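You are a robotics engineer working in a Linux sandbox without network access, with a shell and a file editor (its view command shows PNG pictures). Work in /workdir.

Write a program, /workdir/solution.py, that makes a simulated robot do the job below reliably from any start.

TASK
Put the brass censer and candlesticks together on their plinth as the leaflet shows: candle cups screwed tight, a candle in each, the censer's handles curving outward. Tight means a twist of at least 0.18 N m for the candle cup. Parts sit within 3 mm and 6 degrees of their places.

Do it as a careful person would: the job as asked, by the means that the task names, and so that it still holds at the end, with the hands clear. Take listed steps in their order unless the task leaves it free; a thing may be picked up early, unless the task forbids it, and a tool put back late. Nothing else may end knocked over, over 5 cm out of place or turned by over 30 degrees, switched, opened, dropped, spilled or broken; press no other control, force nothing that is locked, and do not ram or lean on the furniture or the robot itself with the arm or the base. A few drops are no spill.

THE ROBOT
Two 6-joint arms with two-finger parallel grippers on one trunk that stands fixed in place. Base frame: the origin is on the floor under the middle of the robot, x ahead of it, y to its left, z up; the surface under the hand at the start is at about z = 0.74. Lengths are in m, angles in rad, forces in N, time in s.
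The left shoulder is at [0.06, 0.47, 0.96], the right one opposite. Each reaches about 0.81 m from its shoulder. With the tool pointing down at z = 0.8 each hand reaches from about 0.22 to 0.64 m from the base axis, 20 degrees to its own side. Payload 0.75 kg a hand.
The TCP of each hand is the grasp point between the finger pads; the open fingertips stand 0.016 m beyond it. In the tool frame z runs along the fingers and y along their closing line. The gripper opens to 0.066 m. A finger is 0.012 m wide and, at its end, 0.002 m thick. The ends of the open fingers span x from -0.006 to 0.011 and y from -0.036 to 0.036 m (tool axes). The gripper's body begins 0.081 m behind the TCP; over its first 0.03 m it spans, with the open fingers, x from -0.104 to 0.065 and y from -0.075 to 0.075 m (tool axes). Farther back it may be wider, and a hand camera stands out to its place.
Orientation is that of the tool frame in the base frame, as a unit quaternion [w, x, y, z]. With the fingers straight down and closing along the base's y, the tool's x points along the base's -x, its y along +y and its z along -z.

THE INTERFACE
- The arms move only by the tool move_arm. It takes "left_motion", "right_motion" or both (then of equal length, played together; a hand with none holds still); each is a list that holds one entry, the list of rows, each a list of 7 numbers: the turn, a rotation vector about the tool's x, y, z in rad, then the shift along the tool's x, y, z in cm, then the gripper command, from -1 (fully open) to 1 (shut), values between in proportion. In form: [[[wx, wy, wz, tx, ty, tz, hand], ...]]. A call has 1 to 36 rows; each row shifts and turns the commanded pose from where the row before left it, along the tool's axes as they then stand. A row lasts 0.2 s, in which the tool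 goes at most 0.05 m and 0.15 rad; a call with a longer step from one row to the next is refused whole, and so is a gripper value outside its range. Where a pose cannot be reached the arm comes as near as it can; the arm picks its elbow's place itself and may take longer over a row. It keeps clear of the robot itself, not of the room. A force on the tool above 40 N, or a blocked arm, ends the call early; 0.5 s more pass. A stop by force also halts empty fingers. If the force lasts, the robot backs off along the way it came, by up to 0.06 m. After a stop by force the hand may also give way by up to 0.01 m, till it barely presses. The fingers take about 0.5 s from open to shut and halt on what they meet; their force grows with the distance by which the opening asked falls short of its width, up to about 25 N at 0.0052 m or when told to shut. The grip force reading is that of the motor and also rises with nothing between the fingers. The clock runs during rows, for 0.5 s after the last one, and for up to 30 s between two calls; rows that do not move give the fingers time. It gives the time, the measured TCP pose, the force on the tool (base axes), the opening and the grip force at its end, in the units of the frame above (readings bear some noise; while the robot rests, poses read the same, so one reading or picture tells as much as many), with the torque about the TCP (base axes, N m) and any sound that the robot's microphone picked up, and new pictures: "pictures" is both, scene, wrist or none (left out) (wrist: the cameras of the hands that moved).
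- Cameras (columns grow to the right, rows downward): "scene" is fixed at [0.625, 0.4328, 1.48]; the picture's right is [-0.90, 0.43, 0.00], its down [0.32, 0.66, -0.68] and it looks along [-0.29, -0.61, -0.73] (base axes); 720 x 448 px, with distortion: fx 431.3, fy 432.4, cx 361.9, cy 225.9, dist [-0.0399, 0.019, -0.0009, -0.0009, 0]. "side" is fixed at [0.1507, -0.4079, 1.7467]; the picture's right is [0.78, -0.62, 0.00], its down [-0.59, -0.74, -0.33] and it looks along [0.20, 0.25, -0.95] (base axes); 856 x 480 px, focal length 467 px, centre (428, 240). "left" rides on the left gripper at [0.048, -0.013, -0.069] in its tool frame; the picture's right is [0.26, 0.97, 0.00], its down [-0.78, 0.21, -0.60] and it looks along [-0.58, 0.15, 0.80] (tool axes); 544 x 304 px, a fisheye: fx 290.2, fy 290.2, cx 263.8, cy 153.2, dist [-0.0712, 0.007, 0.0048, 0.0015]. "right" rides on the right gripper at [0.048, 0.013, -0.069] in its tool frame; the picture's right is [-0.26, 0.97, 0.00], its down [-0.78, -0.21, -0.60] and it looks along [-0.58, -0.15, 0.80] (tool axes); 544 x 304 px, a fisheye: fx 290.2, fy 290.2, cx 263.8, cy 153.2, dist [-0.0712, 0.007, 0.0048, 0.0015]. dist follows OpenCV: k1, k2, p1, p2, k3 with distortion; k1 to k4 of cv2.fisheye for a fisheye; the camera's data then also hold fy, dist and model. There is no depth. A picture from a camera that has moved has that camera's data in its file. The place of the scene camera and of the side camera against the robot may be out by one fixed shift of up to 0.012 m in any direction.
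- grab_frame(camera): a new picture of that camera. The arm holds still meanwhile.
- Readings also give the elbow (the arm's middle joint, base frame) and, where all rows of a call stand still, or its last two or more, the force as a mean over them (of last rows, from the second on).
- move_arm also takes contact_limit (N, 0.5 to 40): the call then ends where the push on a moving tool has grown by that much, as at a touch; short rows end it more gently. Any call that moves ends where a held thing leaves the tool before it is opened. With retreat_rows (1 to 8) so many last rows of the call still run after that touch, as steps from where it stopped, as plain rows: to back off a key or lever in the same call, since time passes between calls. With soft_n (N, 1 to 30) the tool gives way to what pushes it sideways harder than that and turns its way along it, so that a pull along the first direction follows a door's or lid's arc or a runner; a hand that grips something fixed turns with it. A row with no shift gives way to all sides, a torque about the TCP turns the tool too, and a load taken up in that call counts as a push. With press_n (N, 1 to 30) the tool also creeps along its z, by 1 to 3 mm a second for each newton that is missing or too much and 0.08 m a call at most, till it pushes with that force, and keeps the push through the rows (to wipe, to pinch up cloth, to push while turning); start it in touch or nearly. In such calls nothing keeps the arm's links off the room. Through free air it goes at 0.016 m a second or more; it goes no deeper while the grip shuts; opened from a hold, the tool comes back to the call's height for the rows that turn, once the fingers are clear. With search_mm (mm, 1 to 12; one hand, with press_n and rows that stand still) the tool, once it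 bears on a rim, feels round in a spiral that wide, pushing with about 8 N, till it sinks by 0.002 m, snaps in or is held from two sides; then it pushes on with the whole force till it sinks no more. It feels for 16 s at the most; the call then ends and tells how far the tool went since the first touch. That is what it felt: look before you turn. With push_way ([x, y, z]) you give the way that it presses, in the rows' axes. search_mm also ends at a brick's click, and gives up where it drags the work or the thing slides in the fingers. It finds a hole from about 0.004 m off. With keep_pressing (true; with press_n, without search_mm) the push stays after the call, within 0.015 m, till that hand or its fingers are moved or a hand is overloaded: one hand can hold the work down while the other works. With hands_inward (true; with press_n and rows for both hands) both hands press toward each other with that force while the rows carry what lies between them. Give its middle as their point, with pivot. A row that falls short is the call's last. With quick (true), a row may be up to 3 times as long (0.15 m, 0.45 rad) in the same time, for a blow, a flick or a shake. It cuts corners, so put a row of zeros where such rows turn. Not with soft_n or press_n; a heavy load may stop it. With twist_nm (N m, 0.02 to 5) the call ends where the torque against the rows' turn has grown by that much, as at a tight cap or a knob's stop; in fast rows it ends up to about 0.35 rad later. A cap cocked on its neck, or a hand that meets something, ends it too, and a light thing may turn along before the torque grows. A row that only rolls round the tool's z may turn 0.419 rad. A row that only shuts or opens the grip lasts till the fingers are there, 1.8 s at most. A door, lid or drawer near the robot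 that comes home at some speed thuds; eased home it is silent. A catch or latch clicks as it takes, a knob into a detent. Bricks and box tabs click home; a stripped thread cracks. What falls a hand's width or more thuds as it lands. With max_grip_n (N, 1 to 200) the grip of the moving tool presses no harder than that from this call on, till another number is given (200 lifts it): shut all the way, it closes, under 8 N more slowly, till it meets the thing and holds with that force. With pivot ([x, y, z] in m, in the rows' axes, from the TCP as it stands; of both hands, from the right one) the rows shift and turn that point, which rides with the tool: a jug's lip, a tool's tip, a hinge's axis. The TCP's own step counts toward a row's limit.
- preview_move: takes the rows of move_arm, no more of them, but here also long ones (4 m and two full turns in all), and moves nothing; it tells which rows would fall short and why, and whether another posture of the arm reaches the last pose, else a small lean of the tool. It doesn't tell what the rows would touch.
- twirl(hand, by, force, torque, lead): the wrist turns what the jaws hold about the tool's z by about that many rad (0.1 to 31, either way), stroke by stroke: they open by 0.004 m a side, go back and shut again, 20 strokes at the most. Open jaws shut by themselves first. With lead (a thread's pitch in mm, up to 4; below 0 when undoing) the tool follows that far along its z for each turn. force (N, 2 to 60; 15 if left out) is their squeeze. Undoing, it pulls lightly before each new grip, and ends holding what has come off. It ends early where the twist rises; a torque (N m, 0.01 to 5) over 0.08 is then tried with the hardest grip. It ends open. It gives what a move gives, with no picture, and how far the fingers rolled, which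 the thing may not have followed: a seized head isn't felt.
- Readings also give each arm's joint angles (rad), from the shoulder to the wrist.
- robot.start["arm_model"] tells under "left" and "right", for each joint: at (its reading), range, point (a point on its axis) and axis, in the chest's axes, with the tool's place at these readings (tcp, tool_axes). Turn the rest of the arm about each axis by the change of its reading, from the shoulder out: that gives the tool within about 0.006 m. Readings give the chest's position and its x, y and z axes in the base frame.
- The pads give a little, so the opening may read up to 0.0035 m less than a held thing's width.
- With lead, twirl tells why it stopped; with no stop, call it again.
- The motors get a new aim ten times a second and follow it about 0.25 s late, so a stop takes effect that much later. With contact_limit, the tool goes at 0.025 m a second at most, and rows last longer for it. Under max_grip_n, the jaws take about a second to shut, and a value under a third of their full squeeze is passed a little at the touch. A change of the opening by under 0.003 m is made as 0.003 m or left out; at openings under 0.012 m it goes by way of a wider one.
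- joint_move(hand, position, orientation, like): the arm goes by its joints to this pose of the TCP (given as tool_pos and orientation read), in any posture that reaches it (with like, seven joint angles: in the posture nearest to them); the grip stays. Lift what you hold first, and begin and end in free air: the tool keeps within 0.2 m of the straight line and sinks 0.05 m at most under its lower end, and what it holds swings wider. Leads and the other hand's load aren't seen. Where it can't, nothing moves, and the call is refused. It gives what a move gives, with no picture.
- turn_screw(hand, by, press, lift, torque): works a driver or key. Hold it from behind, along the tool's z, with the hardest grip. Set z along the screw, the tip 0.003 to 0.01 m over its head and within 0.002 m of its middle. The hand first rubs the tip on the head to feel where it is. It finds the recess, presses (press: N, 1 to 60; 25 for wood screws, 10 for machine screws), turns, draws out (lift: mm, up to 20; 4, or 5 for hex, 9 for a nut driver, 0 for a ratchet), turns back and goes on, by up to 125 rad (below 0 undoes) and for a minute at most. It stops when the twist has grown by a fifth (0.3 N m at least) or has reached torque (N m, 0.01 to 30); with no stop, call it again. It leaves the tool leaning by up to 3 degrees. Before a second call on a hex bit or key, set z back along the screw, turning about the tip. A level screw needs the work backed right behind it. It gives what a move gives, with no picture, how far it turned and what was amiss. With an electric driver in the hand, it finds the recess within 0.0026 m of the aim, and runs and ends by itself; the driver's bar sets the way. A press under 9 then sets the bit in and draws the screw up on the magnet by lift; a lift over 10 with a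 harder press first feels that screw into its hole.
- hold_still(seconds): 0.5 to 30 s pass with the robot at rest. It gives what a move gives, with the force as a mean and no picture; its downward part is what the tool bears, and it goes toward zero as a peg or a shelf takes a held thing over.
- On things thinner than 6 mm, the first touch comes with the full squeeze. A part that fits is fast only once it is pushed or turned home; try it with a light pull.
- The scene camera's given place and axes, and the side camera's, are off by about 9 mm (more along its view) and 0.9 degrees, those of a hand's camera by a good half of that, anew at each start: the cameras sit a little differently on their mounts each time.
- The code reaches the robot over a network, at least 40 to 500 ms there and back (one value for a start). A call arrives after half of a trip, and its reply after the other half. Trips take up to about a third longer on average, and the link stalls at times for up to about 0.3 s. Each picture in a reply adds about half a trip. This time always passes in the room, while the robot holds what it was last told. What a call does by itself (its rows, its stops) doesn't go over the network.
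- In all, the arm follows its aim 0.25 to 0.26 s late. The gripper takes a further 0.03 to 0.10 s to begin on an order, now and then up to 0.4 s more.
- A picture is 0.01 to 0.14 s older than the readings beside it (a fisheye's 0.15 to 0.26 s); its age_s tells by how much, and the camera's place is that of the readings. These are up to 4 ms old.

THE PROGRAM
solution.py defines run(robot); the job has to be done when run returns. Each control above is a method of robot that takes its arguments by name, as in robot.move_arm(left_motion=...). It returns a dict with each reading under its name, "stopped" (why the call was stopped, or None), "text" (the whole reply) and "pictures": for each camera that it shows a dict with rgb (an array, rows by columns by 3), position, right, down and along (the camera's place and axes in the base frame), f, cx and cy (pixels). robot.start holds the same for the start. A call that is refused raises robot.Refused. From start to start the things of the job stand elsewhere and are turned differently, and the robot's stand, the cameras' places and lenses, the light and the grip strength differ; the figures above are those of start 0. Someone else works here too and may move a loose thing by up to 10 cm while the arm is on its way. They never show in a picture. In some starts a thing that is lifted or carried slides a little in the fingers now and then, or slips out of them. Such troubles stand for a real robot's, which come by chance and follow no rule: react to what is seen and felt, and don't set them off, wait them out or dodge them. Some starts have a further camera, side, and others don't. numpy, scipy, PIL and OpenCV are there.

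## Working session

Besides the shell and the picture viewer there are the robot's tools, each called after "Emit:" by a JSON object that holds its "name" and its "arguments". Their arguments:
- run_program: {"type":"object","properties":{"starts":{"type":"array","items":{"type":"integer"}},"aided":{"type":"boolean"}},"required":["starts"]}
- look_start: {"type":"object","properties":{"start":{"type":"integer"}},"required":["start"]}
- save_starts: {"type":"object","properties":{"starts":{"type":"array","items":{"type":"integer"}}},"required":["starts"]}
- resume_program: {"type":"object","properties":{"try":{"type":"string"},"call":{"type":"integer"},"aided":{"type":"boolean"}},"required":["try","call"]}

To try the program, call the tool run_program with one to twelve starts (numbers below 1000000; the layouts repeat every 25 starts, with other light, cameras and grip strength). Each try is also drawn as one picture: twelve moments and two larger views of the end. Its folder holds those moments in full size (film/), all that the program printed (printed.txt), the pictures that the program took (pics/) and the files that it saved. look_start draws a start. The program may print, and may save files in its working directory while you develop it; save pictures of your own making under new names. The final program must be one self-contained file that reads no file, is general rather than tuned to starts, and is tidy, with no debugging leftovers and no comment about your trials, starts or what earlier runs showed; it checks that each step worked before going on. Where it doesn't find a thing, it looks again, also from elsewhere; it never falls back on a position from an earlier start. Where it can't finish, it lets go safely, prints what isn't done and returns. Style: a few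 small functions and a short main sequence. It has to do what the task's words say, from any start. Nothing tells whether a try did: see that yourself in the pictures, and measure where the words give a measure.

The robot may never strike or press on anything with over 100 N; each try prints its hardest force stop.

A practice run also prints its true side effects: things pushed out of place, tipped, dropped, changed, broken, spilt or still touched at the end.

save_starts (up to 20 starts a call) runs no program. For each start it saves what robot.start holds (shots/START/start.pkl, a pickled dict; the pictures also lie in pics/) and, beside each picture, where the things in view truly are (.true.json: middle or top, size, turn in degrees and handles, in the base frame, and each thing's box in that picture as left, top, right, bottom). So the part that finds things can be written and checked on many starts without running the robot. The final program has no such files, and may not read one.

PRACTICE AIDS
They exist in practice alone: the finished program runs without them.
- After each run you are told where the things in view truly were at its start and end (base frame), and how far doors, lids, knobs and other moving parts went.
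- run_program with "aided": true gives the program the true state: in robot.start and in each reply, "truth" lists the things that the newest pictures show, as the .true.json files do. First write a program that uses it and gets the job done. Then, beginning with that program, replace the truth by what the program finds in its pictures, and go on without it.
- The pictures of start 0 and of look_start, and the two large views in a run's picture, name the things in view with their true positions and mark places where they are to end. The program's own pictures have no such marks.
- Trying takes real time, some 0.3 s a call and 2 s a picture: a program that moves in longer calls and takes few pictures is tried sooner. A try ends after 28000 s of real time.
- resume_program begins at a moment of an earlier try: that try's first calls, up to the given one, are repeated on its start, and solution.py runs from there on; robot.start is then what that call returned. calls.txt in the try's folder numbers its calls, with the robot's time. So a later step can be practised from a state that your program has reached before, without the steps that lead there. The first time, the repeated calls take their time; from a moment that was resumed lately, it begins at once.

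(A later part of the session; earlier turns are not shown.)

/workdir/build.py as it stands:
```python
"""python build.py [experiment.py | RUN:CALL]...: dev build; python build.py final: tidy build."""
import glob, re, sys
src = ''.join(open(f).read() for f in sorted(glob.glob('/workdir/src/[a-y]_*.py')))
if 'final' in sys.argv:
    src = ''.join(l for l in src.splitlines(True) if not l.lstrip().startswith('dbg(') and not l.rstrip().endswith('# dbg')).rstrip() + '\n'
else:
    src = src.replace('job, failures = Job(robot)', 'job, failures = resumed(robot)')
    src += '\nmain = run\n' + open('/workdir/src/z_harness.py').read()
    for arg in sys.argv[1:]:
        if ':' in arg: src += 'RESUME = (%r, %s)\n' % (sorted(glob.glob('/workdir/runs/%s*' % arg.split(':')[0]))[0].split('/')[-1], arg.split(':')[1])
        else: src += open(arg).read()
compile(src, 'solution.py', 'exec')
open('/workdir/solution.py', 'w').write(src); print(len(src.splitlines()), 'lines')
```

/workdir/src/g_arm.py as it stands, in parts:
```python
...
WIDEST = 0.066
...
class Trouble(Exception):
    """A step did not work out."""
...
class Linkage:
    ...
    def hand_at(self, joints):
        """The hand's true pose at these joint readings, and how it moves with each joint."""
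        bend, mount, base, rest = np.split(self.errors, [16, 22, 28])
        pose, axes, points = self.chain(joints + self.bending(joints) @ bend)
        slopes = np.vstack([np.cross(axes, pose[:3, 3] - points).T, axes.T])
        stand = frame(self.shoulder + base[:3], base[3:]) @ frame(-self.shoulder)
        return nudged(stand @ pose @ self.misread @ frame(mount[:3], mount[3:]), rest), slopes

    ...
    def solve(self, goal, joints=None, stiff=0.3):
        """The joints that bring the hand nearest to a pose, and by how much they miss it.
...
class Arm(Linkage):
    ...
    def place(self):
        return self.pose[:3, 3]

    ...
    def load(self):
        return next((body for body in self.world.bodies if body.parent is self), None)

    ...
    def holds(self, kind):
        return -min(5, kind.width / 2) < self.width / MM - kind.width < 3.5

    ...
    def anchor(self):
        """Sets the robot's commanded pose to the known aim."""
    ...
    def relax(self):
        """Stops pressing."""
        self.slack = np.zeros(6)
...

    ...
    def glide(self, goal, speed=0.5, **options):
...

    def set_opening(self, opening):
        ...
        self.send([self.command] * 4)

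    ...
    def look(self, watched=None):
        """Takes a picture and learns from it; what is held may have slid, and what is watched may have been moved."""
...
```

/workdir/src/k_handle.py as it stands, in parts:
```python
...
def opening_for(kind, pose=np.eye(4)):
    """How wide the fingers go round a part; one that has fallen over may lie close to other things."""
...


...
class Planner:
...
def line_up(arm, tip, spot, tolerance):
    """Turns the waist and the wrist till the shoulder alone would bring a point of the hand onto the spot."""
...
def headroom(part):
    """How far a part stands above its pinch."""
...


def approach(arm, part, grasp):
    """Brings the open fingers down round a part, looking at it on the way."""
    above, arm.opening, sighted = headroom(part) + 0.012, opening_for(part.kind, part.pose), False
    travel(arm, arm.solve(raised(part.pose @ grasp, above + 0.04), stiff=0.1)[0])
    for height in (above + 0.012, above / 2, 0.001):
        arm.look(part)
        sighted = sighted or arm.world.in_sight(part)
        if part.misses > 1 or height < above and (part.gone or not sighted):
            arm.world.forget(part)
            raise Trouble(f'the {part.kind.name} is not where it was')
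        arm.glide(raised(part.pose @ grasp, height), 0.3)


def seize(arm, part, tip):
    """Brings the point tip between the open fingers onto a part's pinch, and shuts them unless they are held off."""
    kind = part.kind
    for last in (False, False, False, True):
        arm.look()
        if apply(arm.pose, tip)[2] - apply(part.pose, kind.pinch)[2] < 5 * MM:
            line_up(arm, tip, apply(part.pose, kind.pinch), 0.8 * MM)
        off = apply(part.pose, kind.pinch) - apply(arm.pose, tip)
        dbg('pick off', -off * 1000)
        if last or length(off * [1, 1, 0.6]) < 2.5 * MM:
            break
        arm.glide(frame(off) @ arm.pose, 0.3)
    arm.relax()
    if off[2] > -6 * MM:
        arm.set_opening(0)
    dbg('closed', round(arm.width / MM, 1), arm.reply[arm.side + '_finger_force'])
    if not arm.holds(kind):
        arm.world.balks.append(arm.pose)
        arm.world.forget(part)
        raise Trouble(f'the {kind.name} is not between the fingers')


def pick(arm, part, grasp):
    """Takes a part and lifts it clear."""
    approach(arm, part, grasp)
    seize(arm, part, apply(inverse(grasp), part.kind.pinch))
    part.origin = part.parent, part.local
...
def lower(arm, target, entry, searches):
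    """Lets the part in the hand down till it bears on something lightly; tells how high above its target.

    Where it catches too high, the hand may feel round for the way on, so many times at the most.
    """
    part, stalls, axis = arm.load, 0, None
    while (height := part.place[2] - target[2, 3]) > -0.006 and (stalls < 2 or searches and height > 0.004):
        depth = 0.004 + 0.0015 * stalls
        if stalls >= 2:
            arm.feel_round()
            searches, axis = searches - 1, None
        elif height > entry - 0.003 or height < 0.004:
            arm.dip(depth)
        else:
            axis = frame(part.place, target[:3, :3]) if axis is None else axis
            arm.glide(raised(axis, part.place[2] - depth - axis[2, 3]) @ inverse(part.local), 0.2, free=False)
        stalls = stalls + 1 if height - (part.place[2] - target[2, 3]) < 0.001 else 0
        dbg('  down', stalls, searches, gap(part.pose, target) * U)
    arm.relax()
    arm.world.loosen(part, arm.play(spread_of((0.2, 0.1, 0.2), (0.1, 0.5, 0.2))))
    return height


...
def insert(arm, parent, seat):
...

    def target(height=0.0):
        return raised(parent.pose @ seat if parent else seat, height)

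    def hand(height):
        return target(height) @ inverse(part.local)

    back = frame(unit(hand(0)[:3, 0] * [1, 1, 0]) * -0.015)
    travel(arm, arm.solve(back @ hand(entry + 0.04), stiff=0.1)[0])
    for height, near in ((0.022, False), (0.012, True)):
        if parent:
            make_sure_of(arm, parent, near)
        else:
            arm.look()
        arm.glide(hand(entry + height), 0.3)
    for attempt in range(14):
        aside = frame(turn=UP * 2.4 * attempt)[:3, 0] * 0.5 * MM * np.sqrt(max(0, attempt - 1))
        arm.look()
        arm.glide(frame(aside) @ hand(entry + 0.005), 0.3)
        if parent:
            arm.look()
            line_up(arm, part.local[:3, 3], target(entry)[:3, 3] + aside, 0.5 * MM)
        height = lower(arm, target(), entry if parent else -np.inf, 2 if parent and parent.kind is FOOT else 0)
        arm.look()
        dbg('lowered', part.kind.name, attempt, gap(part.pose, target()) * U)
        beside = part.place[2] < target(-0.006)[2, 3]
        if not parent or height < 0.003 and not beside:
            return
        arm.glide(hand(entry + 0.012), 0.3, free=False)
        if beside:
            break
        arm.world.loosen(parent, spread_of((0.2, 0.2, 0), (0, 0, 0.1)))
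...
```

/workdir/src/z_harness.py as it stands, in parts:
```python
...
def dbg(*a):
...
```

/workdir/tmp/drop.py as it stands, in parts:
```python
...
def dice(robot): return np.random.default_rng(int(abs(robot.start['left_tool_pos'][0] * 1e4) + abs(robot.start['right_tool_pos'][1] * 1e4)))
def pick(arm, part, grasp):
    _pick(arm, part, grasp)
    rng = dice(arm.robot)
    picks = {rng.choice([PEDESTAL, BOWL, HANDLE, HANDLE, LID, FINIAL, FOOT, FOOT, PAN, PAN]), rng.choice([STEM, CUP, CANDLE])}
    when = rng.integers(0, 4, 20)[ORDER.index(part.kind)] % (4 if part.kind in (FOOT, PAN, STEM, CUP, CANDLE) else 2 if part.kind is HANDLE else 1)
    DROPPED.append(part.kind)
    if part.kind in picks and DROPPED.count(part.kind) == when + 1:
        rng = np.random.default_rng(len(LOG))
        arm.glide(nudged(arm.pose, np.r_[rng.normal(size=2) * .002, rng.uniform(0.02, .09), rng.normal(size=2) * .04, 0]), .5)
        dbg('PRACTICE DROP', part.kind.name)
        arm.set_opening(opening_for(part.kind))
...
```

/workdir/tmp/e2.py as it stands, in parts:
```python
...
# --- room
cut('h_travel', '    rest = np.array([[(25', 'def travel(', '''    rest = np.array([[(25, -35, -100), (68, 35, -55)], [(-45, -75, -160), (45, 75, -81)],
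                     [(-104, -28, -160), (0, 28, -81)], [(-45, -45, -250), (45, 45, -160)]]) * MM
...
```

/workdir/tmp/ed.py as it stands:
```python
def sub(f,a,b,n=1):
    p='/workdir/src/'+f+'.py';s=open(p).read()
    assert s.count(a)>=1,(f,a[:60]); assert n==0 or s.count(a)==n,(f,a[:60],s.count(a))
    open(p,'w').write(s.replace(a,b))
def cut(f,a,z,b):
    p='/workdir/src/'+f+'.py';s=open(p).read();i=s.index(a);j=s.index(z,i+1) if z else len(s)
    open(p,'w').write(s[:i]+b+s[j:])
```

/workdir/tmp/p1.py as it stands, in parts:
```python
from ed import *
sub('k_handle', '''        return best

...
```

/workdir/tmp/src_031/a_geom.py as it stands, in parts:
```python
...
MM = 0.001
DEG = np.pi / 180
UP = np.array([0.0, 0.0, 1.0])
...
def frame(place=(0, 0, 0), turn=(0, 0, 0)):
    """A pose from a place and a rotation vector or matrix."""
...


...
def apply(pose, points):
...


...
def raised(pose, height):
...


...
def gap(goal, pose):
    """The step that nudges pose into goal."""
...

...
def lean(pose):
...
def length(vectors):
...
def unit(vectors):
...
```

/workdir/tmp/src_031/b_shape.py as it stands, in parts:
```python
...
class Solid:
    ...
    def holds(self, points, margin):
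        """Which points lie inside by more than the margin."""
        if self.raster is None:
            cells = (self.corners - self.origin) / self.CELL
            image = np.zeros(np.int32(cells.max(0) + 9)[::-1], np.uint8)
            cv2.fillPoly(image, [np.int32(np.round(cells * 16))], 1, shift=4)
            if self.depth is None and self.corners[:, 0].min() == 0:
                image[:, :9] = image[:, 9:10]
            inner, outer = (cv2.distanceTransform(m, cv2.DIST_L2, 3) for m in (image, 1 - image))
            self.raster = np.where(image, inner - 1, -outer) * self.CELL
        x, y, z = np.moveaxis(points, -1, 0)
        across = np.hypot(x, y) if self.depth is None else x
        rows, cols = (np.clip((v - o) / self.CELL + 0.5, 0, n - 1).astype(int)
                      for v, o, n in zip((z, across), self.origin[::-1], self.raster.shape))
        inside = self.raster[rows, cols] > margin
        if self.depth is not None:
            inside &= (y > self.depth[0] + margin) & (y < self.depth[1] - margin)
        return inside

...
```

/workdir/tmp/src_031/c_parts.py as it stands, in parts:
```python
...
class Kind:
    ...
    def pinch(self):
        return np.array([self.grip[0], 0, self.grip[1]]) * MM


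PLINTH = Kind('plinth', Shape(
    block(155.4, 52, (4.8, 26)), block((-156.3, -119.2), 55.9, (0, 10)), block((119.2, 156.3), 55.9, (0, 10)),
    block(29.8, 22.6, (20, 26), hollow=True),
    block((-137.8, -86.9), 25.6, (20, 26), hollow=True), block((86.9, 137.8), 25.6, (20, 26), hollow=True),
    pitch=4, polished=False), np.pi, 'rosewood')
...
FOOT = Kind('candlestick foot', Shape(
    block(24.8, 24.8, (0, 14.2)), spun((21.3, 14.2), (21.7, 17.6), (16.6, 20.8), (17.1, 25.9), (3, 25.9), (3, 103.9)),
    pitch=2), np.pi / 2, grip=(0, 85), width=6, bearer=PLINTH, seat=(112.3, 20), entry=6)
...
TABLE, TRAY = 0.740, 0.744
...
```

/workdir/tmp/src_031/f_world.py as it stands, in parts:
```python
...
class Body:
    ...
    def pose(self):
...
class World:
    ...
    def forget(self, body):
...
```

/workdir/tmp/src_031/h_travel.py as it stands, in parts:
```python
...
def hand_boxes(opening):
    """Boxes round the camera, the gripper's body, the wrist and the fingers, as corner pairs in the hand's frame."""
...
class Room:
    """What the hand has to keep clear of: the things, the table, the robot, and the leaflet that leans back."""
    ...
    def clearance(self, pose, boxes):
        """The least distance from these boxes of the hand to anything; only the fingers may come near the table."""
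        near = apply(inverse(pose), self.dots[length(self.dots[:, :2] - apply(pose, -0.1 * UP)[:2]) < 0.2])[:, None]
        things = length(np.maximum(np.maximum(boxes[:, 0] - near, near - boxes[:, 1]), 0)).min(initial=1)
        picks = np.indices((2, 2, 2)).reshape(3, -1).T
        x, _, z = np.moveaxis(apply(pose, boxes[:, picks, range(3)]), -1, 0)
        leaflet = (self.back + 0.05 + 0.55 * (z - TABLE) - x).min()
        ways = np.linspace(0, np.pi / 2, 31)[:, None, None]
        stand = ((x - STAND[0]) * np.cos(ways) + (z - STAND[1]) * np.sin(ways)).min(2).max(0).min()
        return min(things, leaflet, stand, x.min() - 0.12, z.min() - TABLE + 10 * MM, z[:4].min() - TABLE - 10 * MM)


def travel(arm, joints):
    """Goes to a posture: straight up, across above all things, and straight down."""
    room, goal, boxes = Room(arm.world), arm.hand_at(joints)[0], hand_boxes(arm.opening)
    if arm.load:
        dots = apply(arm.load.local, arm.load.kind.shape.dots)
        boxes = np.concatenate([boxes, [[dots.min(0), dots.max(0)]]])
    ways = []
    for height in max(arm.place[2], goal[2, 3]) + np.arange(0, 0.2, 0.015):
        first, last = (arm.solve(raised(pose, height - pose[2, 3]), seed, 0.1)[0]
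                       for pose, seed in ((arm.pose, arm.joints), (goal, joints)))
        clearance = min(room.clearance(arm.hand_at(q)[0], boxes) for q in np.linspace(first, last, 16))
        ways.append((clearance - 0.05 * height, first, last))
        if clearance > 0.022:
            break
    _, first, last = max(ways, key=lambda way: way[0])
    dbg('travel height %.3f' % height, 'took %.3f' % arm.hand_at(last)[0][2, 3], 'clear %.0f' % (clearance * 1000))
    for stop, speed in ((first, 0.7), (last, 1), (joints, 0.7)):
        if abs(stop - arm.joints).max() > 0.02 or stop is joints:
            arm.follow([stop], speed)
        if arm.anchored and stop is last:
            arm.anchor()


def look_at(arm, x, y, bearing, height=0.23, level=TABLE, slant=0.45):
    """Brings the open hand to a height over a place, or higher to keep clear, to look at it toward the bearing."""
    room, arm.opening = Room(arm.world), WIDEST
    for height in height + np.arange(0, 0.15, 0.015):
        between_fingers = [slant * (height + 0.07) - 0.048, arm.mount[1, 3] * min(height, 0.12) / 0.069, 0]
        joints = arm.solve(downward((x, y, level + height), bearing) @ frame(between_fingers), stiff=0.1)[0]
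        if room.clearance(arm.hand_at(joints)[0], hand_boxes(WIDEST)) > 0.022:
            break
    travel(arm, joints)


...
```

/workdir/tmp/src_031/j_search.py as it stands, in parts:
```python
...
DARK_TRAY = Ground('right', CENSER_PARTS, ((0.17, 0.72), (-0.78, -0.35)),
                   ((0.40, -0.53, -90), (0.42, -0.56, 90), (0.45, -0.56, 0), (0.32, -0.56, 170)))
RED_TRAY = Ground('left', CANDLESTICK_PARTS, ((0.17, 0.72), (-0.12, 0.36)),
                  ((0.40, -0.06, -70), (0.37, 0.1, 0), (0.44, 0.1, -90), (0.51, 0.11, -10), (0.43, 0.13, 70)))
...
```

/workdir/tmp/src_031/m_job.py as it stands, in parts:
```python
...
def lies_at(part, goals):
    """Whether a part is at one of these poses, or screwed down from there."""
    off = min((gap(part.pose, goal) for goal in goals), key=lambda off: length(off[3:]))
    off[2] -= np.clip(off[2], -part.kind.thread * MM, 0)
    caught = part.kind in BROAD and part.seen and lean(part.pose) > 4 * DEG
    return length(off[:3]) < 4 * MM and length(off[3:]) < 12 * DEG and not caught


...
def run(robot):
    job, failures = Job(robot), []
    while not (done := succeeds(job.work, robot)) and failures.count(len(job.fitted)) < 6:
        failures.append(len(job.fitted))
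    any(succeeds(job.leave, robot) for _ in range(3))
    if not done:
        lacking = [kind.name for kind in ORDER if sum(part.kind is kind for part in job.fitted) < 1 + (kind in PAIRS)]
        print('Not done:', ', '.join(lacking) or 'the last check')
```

View /workdir/tmp/a.png

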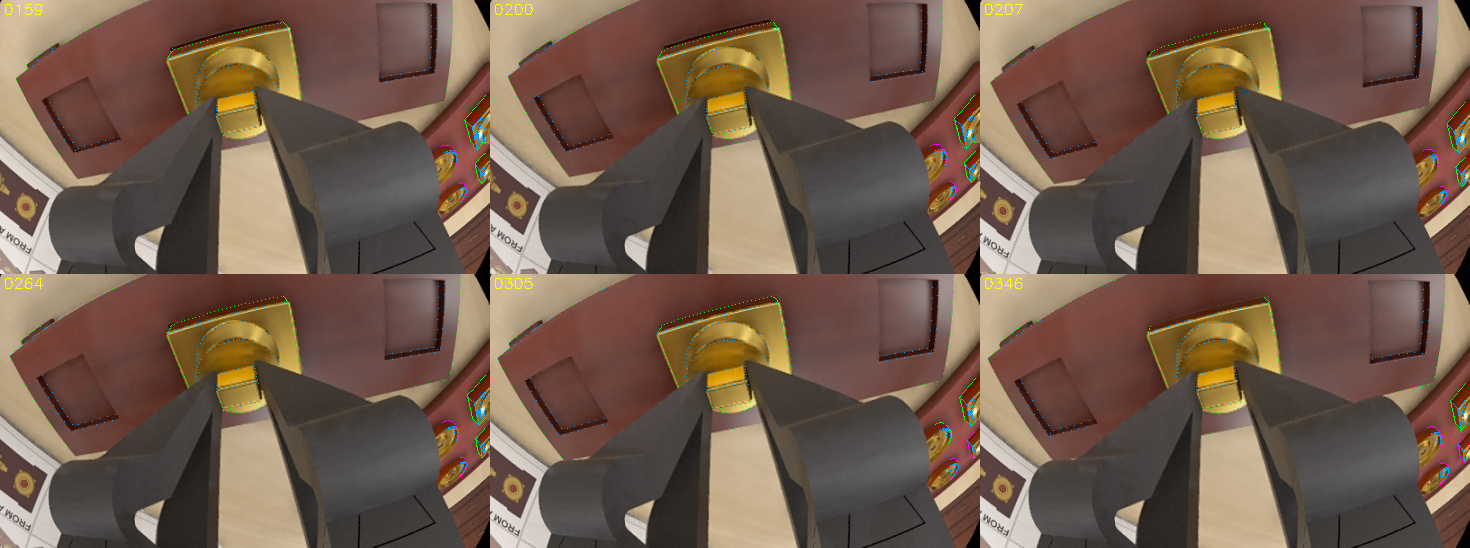

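```bash
cd /workdir/tmp; cat > p.py <<'E'
from ed import *
# opening only after rising
sub('h_travel','''def travel(arm, joints):
    """Goes to a posture: straight up, across above all things, and straight down."""
    room, goal, boxes = Room(arm.world), arm.hand_at(joints)[0], hand_boxes(arm.opening)
''','''def travel(arm, joints, opening):
    """Goes to a posture: straight up, across above all things while the fingers take their opening, and down."""
    room, goal, boxes = Room(arm.world), arm.hand_at(joints)[0], hand_boxes(opening)
''')
sub('h_travel','''            arm.anchor()
''','''            arm.anchor()
        arm.opening = opening
''')
sub('h_travel','''    room, arm.opening = Room(arm.world), WIDEST
''','''    room = Room(arm.world)
''')
sub('h_travel','''    travel(arm, joints)
''','''    travel(arm, joints, WIDEST)
''')
sub('k_handle','''    above, arm.opening, sighted = headroom(part) + 0.012, opening_for(part.kind, part.pose), False
    travel(arm, arm.solve(raised(part.pose @ grasp, above + 0.04), stiff=0.1)[0])
''','''    above, sighted = headroom(part) + 0.012, False
    travel(arm, arm.solve(raised(part.pose @ grasp, above + 0.04), stiff=0.1)[0], opening_for(part.kind, part.pose))
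''')
sub('k_handle','''hand(entry + 0.04), stiff=0.1)[0])''','''hand(entry + 0.04), stiff=0.1)[0], 0)''')
# keep-out round the arms' bases only
sub('h_travel','x, _, z = np.moveaxis','x, y, z = np.moveaxis')
sub('h_travel','''        return min(things, leaflet, stand, x.min() - 0.12, z''','''        bases = np.maximum(x - 0.12, np.minimum(0.3 - abs(y), x)).min()
        return min(things, leaflet, stand, bases, z''')
# leeway
sub('c_parts','''        return np.array([self.grip[0], 0, self.grip[1]]) * MM
''','''        return np.array([self.grip[0], 0, self.grip[1]]) * MM

    @property
    def leeway(self):
        """How far above its seat it may seem to be without being caught on anything."""
        return np.clip(self.entry / 4, 3, 5.5) * MM
''')
sub('m_job','-part.kind.thread * MM, 0)','-part.kind.thread * MM, part.kind.leeway - 3 * MM)')
sub('k_handle','(stalls < 2 or searches and height > 0.004)','(stalls < 2 or searches and height > leeway)')
sub('k_handle','    part, stalls, axis = arm.load, 0, None\n','    part, leeway, stalls, axis = arm.load, arm.load.kind.leeway, 0, None\n')
sub('k_handle','''        if parent:
            arm.look()
            line_up(arm, part.local[:3, 3], target(entry)[:3, 3] + aside, 0.5 * MM)
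        height = lower(arm, target(), entry if parent else -np.inf, 2 if parent and parent.kind is FOOT else 0)
        arm.look()
        dbg('lowered', part.kind.name, attempt, gap(part.pose, target()) * U)
        beside = part.place[2] < target(-0.006)[2, 3]
        if not parent or height < 0.003 and not beside:
            return
        arm.glide(hand(entry + 0.012), 0.3, free=False)
        if beside:
            break
''','''        if parent:
            arm.look()
            line_up(arm, part.local[:3, 3], target(entry)[:3, 3] + aside, 0.5 * MM)
        searches = parent and {FOOT: 2, PLINTH: attempt > 2}.get(parent.kind)
        felt = lower(arm, target(), entry if parent else -np.inf, searches or 0)
        arm.look()
        dbg('lowered', part.kind.name, attempt, gap(part.pose, target()) * U)
        seen = part.place[2] - target()[2, 3]
        if not parent or seen > -0.006 and min(felt, seen + 0.002) < part.kind.leeway:
            return
        arm.glide(hand(entry + 0.012), 0.3, free=False)
        if seen < -0.006:
            break
''')
# rake
sub('k_handle','''def seize(arm, part, tip):''','''def rake(arm, part):
    """Rolls a lying part, with the open fingers, away from a tray's rim; a second time, the other way."""
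    middle = min((np.mean(tray.area, 1) for tray in (DARK_TRAY, RED_TRAY)), key=lambda xy: length(xy - arm.place[:2]))
    way, earlier = unit(arm.pose[:3, 1] * [1, 1, 0]), sum(length(b[:3, 3] - arm.place) < 0.02 for b in arm.world.balks)
    goal = frame(way * 0.022 * np.sign(way[:2] @ (middle - arm.place[:2])) * (-1) ** earlier + UP * MM) @ arm.pose
    room, boxes = Room(arm.world, part), hand_boxes(arm.opening)
    dbg('RAKE', gap(goal, arm.pose)[:3] * 1000, [round(room.clearance(pose, boxes) * 1000) for pose in (arm.pose, goal)])
    if min(room.clearance(pose, boxes) for pose in (arm.pose, goal)) > 2 * MM:
        arm.glide(goal, 0.2, free=False)


def seize(arm, part, tip):''')
cut('k_handle','''    arm.relax()
    if off[2] > -6 * MM:''','''def pick(''','''    arm.relax()
    held_off, hand = off[2] < -4.2 * MM, arm.pose
    if held_off and lean(part.pose) > 45 * DEG and apply(hand, 0.016 * UP)[2] < TRAY + 0.018:
        rake(arm, part)
    elif off[2] > -6 * MM:
        arm.set_opening(0)
    dbg('closed', round(arm.width / MM, 1), arm.reply[arm.side + '_finger_force'])
    if not arm.holds(kind):
        arm.world.balks.append(hand)
        arm.world.forget(part)
        raise Trouble(f'the {kind.name} is not between the fingers')


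''')
sub('m_job','failures.count(len(job.fitted)) < 6','failures.count(len(job.fitted)) < 8')
E
python p.py; cd ..; python build.py; cat tmp/drop.py tmp/censer.py tmp/sticks.py; grep -n "travel(" src/*.py
```

```text
2164 lines
# practice only: lets parts fall on purpose
_pick, DROPPED = pick, []
def dice(robot): return np.random.default_rng(int(abs(robot.start['left_tool_pos'][0] * 1e4) + abs(robot.start['right_tool_pos'][1] * 1e4)))
def pick(arm, part, grasp):
    _pick(arm, part, grasp)
    rng = dice(arm.robot)
    picks = {rng.choice([PEDESTAL, BOWL, HANDLE, HANDLE, LID, FINIAL, FOOT, FOOT, PAN, PAN]), rng.choice([STEM, CUP, CANDLE])}
    when = rng.integers(0, 4, 20)[ORDER.index(part.kind)] % (4 if part.kind in (FOOT, PAN, STEM, CUP, CANDLE) else 2 if part.kind is HANDLE else 1)
    DROPPED.append(part.kind)
    if part.kind in picks and DROPPED.count(part.kind) == when + 1:
        rng = np.random.default_rng(len(LOG))
        arm.glide(nudged(arm.pose, np.r_[rng.normal(size=2) * .002, rng.uniform(0.02, .09), rng.normal(size=2) * .04, 0]), .5)
        dbg('PRACTICE DROP', part.kind.name)
        arm.set_opening(opening_for(part.kind))
_fit_one = Job.fit_one
def fit_one(self, kind, bearer, seat):
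    if kind is PAN and 'flip' not in DROPPED and dice(self.left.robot).integers(0, 1000, 50)[-1] % 5 < 2:
        DROPPED.append('flip'); dbg('PRACTICE FLIP')
        part = min(self.world.of_kind(PAN), key=lambda p: p.place[1])
        part.local = part.local @ frame(UP * 0.012, (0, np.pi, 0))
        self.tip_over(self.left, part)
    _fit_one(self, kind, bearer, seat)
Job.fit_one = fit_one
ORDER = (PEDESTAL, BOWL, HANDLE, LID, FINIAL)
GROUNDS = (MIDDLE, DARK_TRAY, RED_TRAY)
ORDER = (FOOT, STEM, PAN, CUP, CANDLE)
src/h_travel.py:41:def travel(arm, joints, opening):
src/h_travel.py:73:    travel(arm, joints, WIDEST)
src/k_handle.py:139:    travel(arm, arm.solve(raised(part.pose @ grasp, above + 0.04), stiff=0.1)[0], opening_for(part.kind, part.pose))
src/k_handle.py:245:    travel(arm, arm.solve(back @ hand(entry + 0.04), stiff=0.1)[0], 0)
```

```bash
cd /workdir; ls; ls runs | tail -5; wc -l src/*.py solution.py; cat build.py
```

```text
build.py
pics
runs
shots
solution.py
src
start0
tmp
031_start167
031_start168
031_start169
031_start170
031_start171
    81 src/a_geom.py
   140 src/b_shape.py
    86 src/c_parts.py
    72 src/d_view.py
   151 src/e_fit.py
   154 src/f_world.py
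   376 src/g_arm.py
    79 src/h_travel.py
   103 src/i_find.py
   104 src/i_stray.py
   144 src/j_search.py
   298 src/k_handle.py
    88 src/l_screw.py
   235 src/m_job.py
    51 src/z_harness.py
  2164 solution.py
  4326 total
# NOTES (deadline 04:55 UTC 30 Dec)
Leaflet order: 1 plinth, 2 pedestal (middle recess), 3 bowl, 4 handles x2, 5 lid, 6 finial, 7 feet x2, 8 stems, 9 pans, 10 cups, 11 candles.
shots/0..39 saved starts (tmp/lay.py: truth(s)). Truth lists only ONE cup. Table z .74, trays .744, plinth top .766.
sizes: plinth .314x.112x.026; foot .05x.05x.104; stem .028x.056; pan .058x.012; cup .026x.029; candle .016x.06 (in wood rack, z .747)
pedestal .058x.044x.046; bowl .094x.06x.05; handle .023x.012x.059 (in wood rack); lid .053x.042; finial .021x.032
Plinth: any yaw, centre x .34-.52, y -.175..-.264. Left tray fixed arrangement (shifts), right tray scattered. Scene cam varies hugely.
Arm = ViperX: upper .3058, fore .3, wrist->TCP .2; shoulders (0.06,+-0.47,0.96). Commanded pose persists between calls; after force stop / unreachable it is re-anchored.
Fast moves near full stretch give false 40 N stops -> limit joint speed. Joint lag (mrad): waist +-4, shoulder -10..+25, elbow +-12.
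Hand cams same intrinsics at all starts. Read cam pose off 3-8 mm, 1-2 deg. Plan: model-based edge fit + EKF (kinematic errors, parts), relay left->table->right for candlestick parts.
tmp/util.py: mont,bgr,crop,proj helpers. runs/003_start0/log.pkl first views.
Avoid wrist singularity (wrist pitch joint < .3): it flips and arm goes wild. Real time ~2 s/picture.
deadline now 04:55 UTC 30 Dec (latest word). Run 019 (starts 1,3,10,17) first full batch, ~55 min
23:30 28 Dec: fixes 1-6 applied (tmp/ed.py sub/cut helpers; tmp/jj.py RUN a b = joints per call; heard.py; mv.py). Real slide = 6 mm down (bowl). Next: batch 020, then lying parts
Run 020 (102,104-109,111-115; 90 min; reply ~17k tokens): 11/12 assembled (111 falsely said not done; 102 failed: 2nd handle slipped, lay on tray). src saved in tmp/src_020
Slips (8 in 17 starts) all within ~2-7 cm of lift-off, above origin. Handle falls on its nose, shank on the rack (102, 17). Plan: i2_stray.py: blob hunt + 4 close views + 6-DoF particle search; stand_up = pitched pick (~38) + pitched put-down (~52) (handle -> rack), lay down on a free spot first if needed.
Tightening (tmp/tw.py RUN): fingers slip on 12-gon corners (w 25.5) till flats (24.5); 5/22 cups squeezed out in stroke (recovered). TODO: aided experiment for true cup angle vs torque; check() false alarms (111); peck bias; vacated pegs may be chosen as relay spots
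00:45 29 Dec: 111 false alarm = target hidden by half-shut finger -> open WIDEST + aim along ray between fingers. New plan for lying parts: DIRECT insertion (pick camera-down 20-35, insert -x-down 55-70), relay w/ best heading if needed; needs gravity terms for roll/wrist lag.
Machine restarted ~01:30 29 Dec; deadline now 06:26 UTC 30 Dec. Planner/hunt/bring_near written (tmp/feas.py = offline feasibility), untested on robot
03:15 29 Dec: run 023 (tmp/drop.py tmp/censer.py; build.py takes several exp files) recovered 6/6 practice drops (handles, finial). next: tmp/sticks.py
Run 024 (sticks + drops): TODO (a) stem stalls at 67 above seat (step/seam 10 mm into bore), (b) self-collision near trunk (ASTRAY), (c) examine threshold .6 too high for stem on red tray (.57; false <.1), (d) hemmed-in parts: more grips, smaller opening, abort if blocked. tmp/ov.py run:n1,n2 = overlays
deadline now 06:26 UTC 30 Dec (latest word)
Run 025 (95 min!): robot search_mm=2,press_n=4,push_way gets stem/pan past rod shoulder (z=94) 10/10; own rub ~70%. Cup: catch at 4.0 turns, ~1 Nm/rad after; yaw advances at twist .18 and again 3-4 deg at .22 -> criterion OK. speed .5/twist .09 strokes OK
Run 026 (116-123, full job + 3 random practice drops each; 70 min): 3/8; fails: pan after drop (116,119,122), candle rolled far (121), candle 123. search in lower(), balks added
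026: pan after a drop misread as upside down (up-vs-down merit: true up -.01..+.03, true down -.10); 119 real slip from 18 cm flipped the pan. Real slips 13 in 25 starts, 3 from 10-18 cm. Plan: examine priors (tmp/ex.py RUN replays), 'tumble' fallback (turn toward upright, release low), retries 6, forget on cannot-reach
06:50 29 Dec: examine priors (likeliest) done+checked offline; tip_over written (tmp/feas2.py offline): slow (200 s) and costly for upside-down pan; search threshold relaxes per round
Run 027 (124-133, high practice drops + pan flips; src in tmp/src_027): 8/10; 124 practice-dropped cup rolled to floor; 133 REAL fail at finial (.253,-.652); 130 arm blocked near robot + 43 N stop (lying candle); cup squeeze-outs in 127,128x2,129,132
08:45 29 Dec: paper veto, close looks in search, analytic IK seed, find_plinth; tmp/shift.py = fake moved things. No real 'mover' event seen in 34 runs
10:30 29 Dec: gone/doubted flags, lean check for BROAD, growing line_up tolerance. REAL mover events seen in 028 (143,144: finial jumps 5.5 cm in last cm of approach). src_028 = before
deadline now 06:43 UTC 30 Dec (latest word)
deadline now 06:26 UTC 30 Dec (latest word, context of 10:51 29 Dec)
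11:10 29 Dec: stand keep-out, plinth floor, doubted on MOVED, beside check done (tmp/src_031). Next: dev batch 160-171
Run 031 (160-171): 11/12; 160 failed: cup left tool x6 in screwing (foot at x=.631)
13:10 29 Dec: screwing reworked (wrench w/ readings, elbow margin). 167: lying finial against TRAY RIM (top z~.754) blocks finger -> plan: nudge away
"""python build.py [experiment.py | RUN:CALL]...: dev build; python build.py final: tidy build."""
import glob, re, sys
src = ''.join(open(f).read() for f in sorted(glob.glob('/workdir/src/[a-y]_*.py')))
if 'final' in sys.argv:
    src = ''.join(l for l in src.splitlines(True) if not l.lstrip().startswith('dbg(') and not l.rstrip().endswith('# dbg')).rstrip() + '\n'
else:
    src = src.replace('job, failures = Job(robot)', 'job, failures = resumed(robot)')
    src += '\nmain = run\n' + open('/workdir/src/z_harness.py').read()
    for arg in sys.argv[1:]:
        if ':' in arg: src += 'RESUME = (%r, %s)\n' % (sorted(glob.glob('/workdir/runs/%s*' % arg.split(':')[0]))[0].split('/')[-1], arg.split(':')[1])
        else: src += open(arg).read()
compile(src, 'solution.py', 'exec')
open('/workdir/solution.py', 'w').write(src); print(len(src.splitlines()), 'lines')
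```

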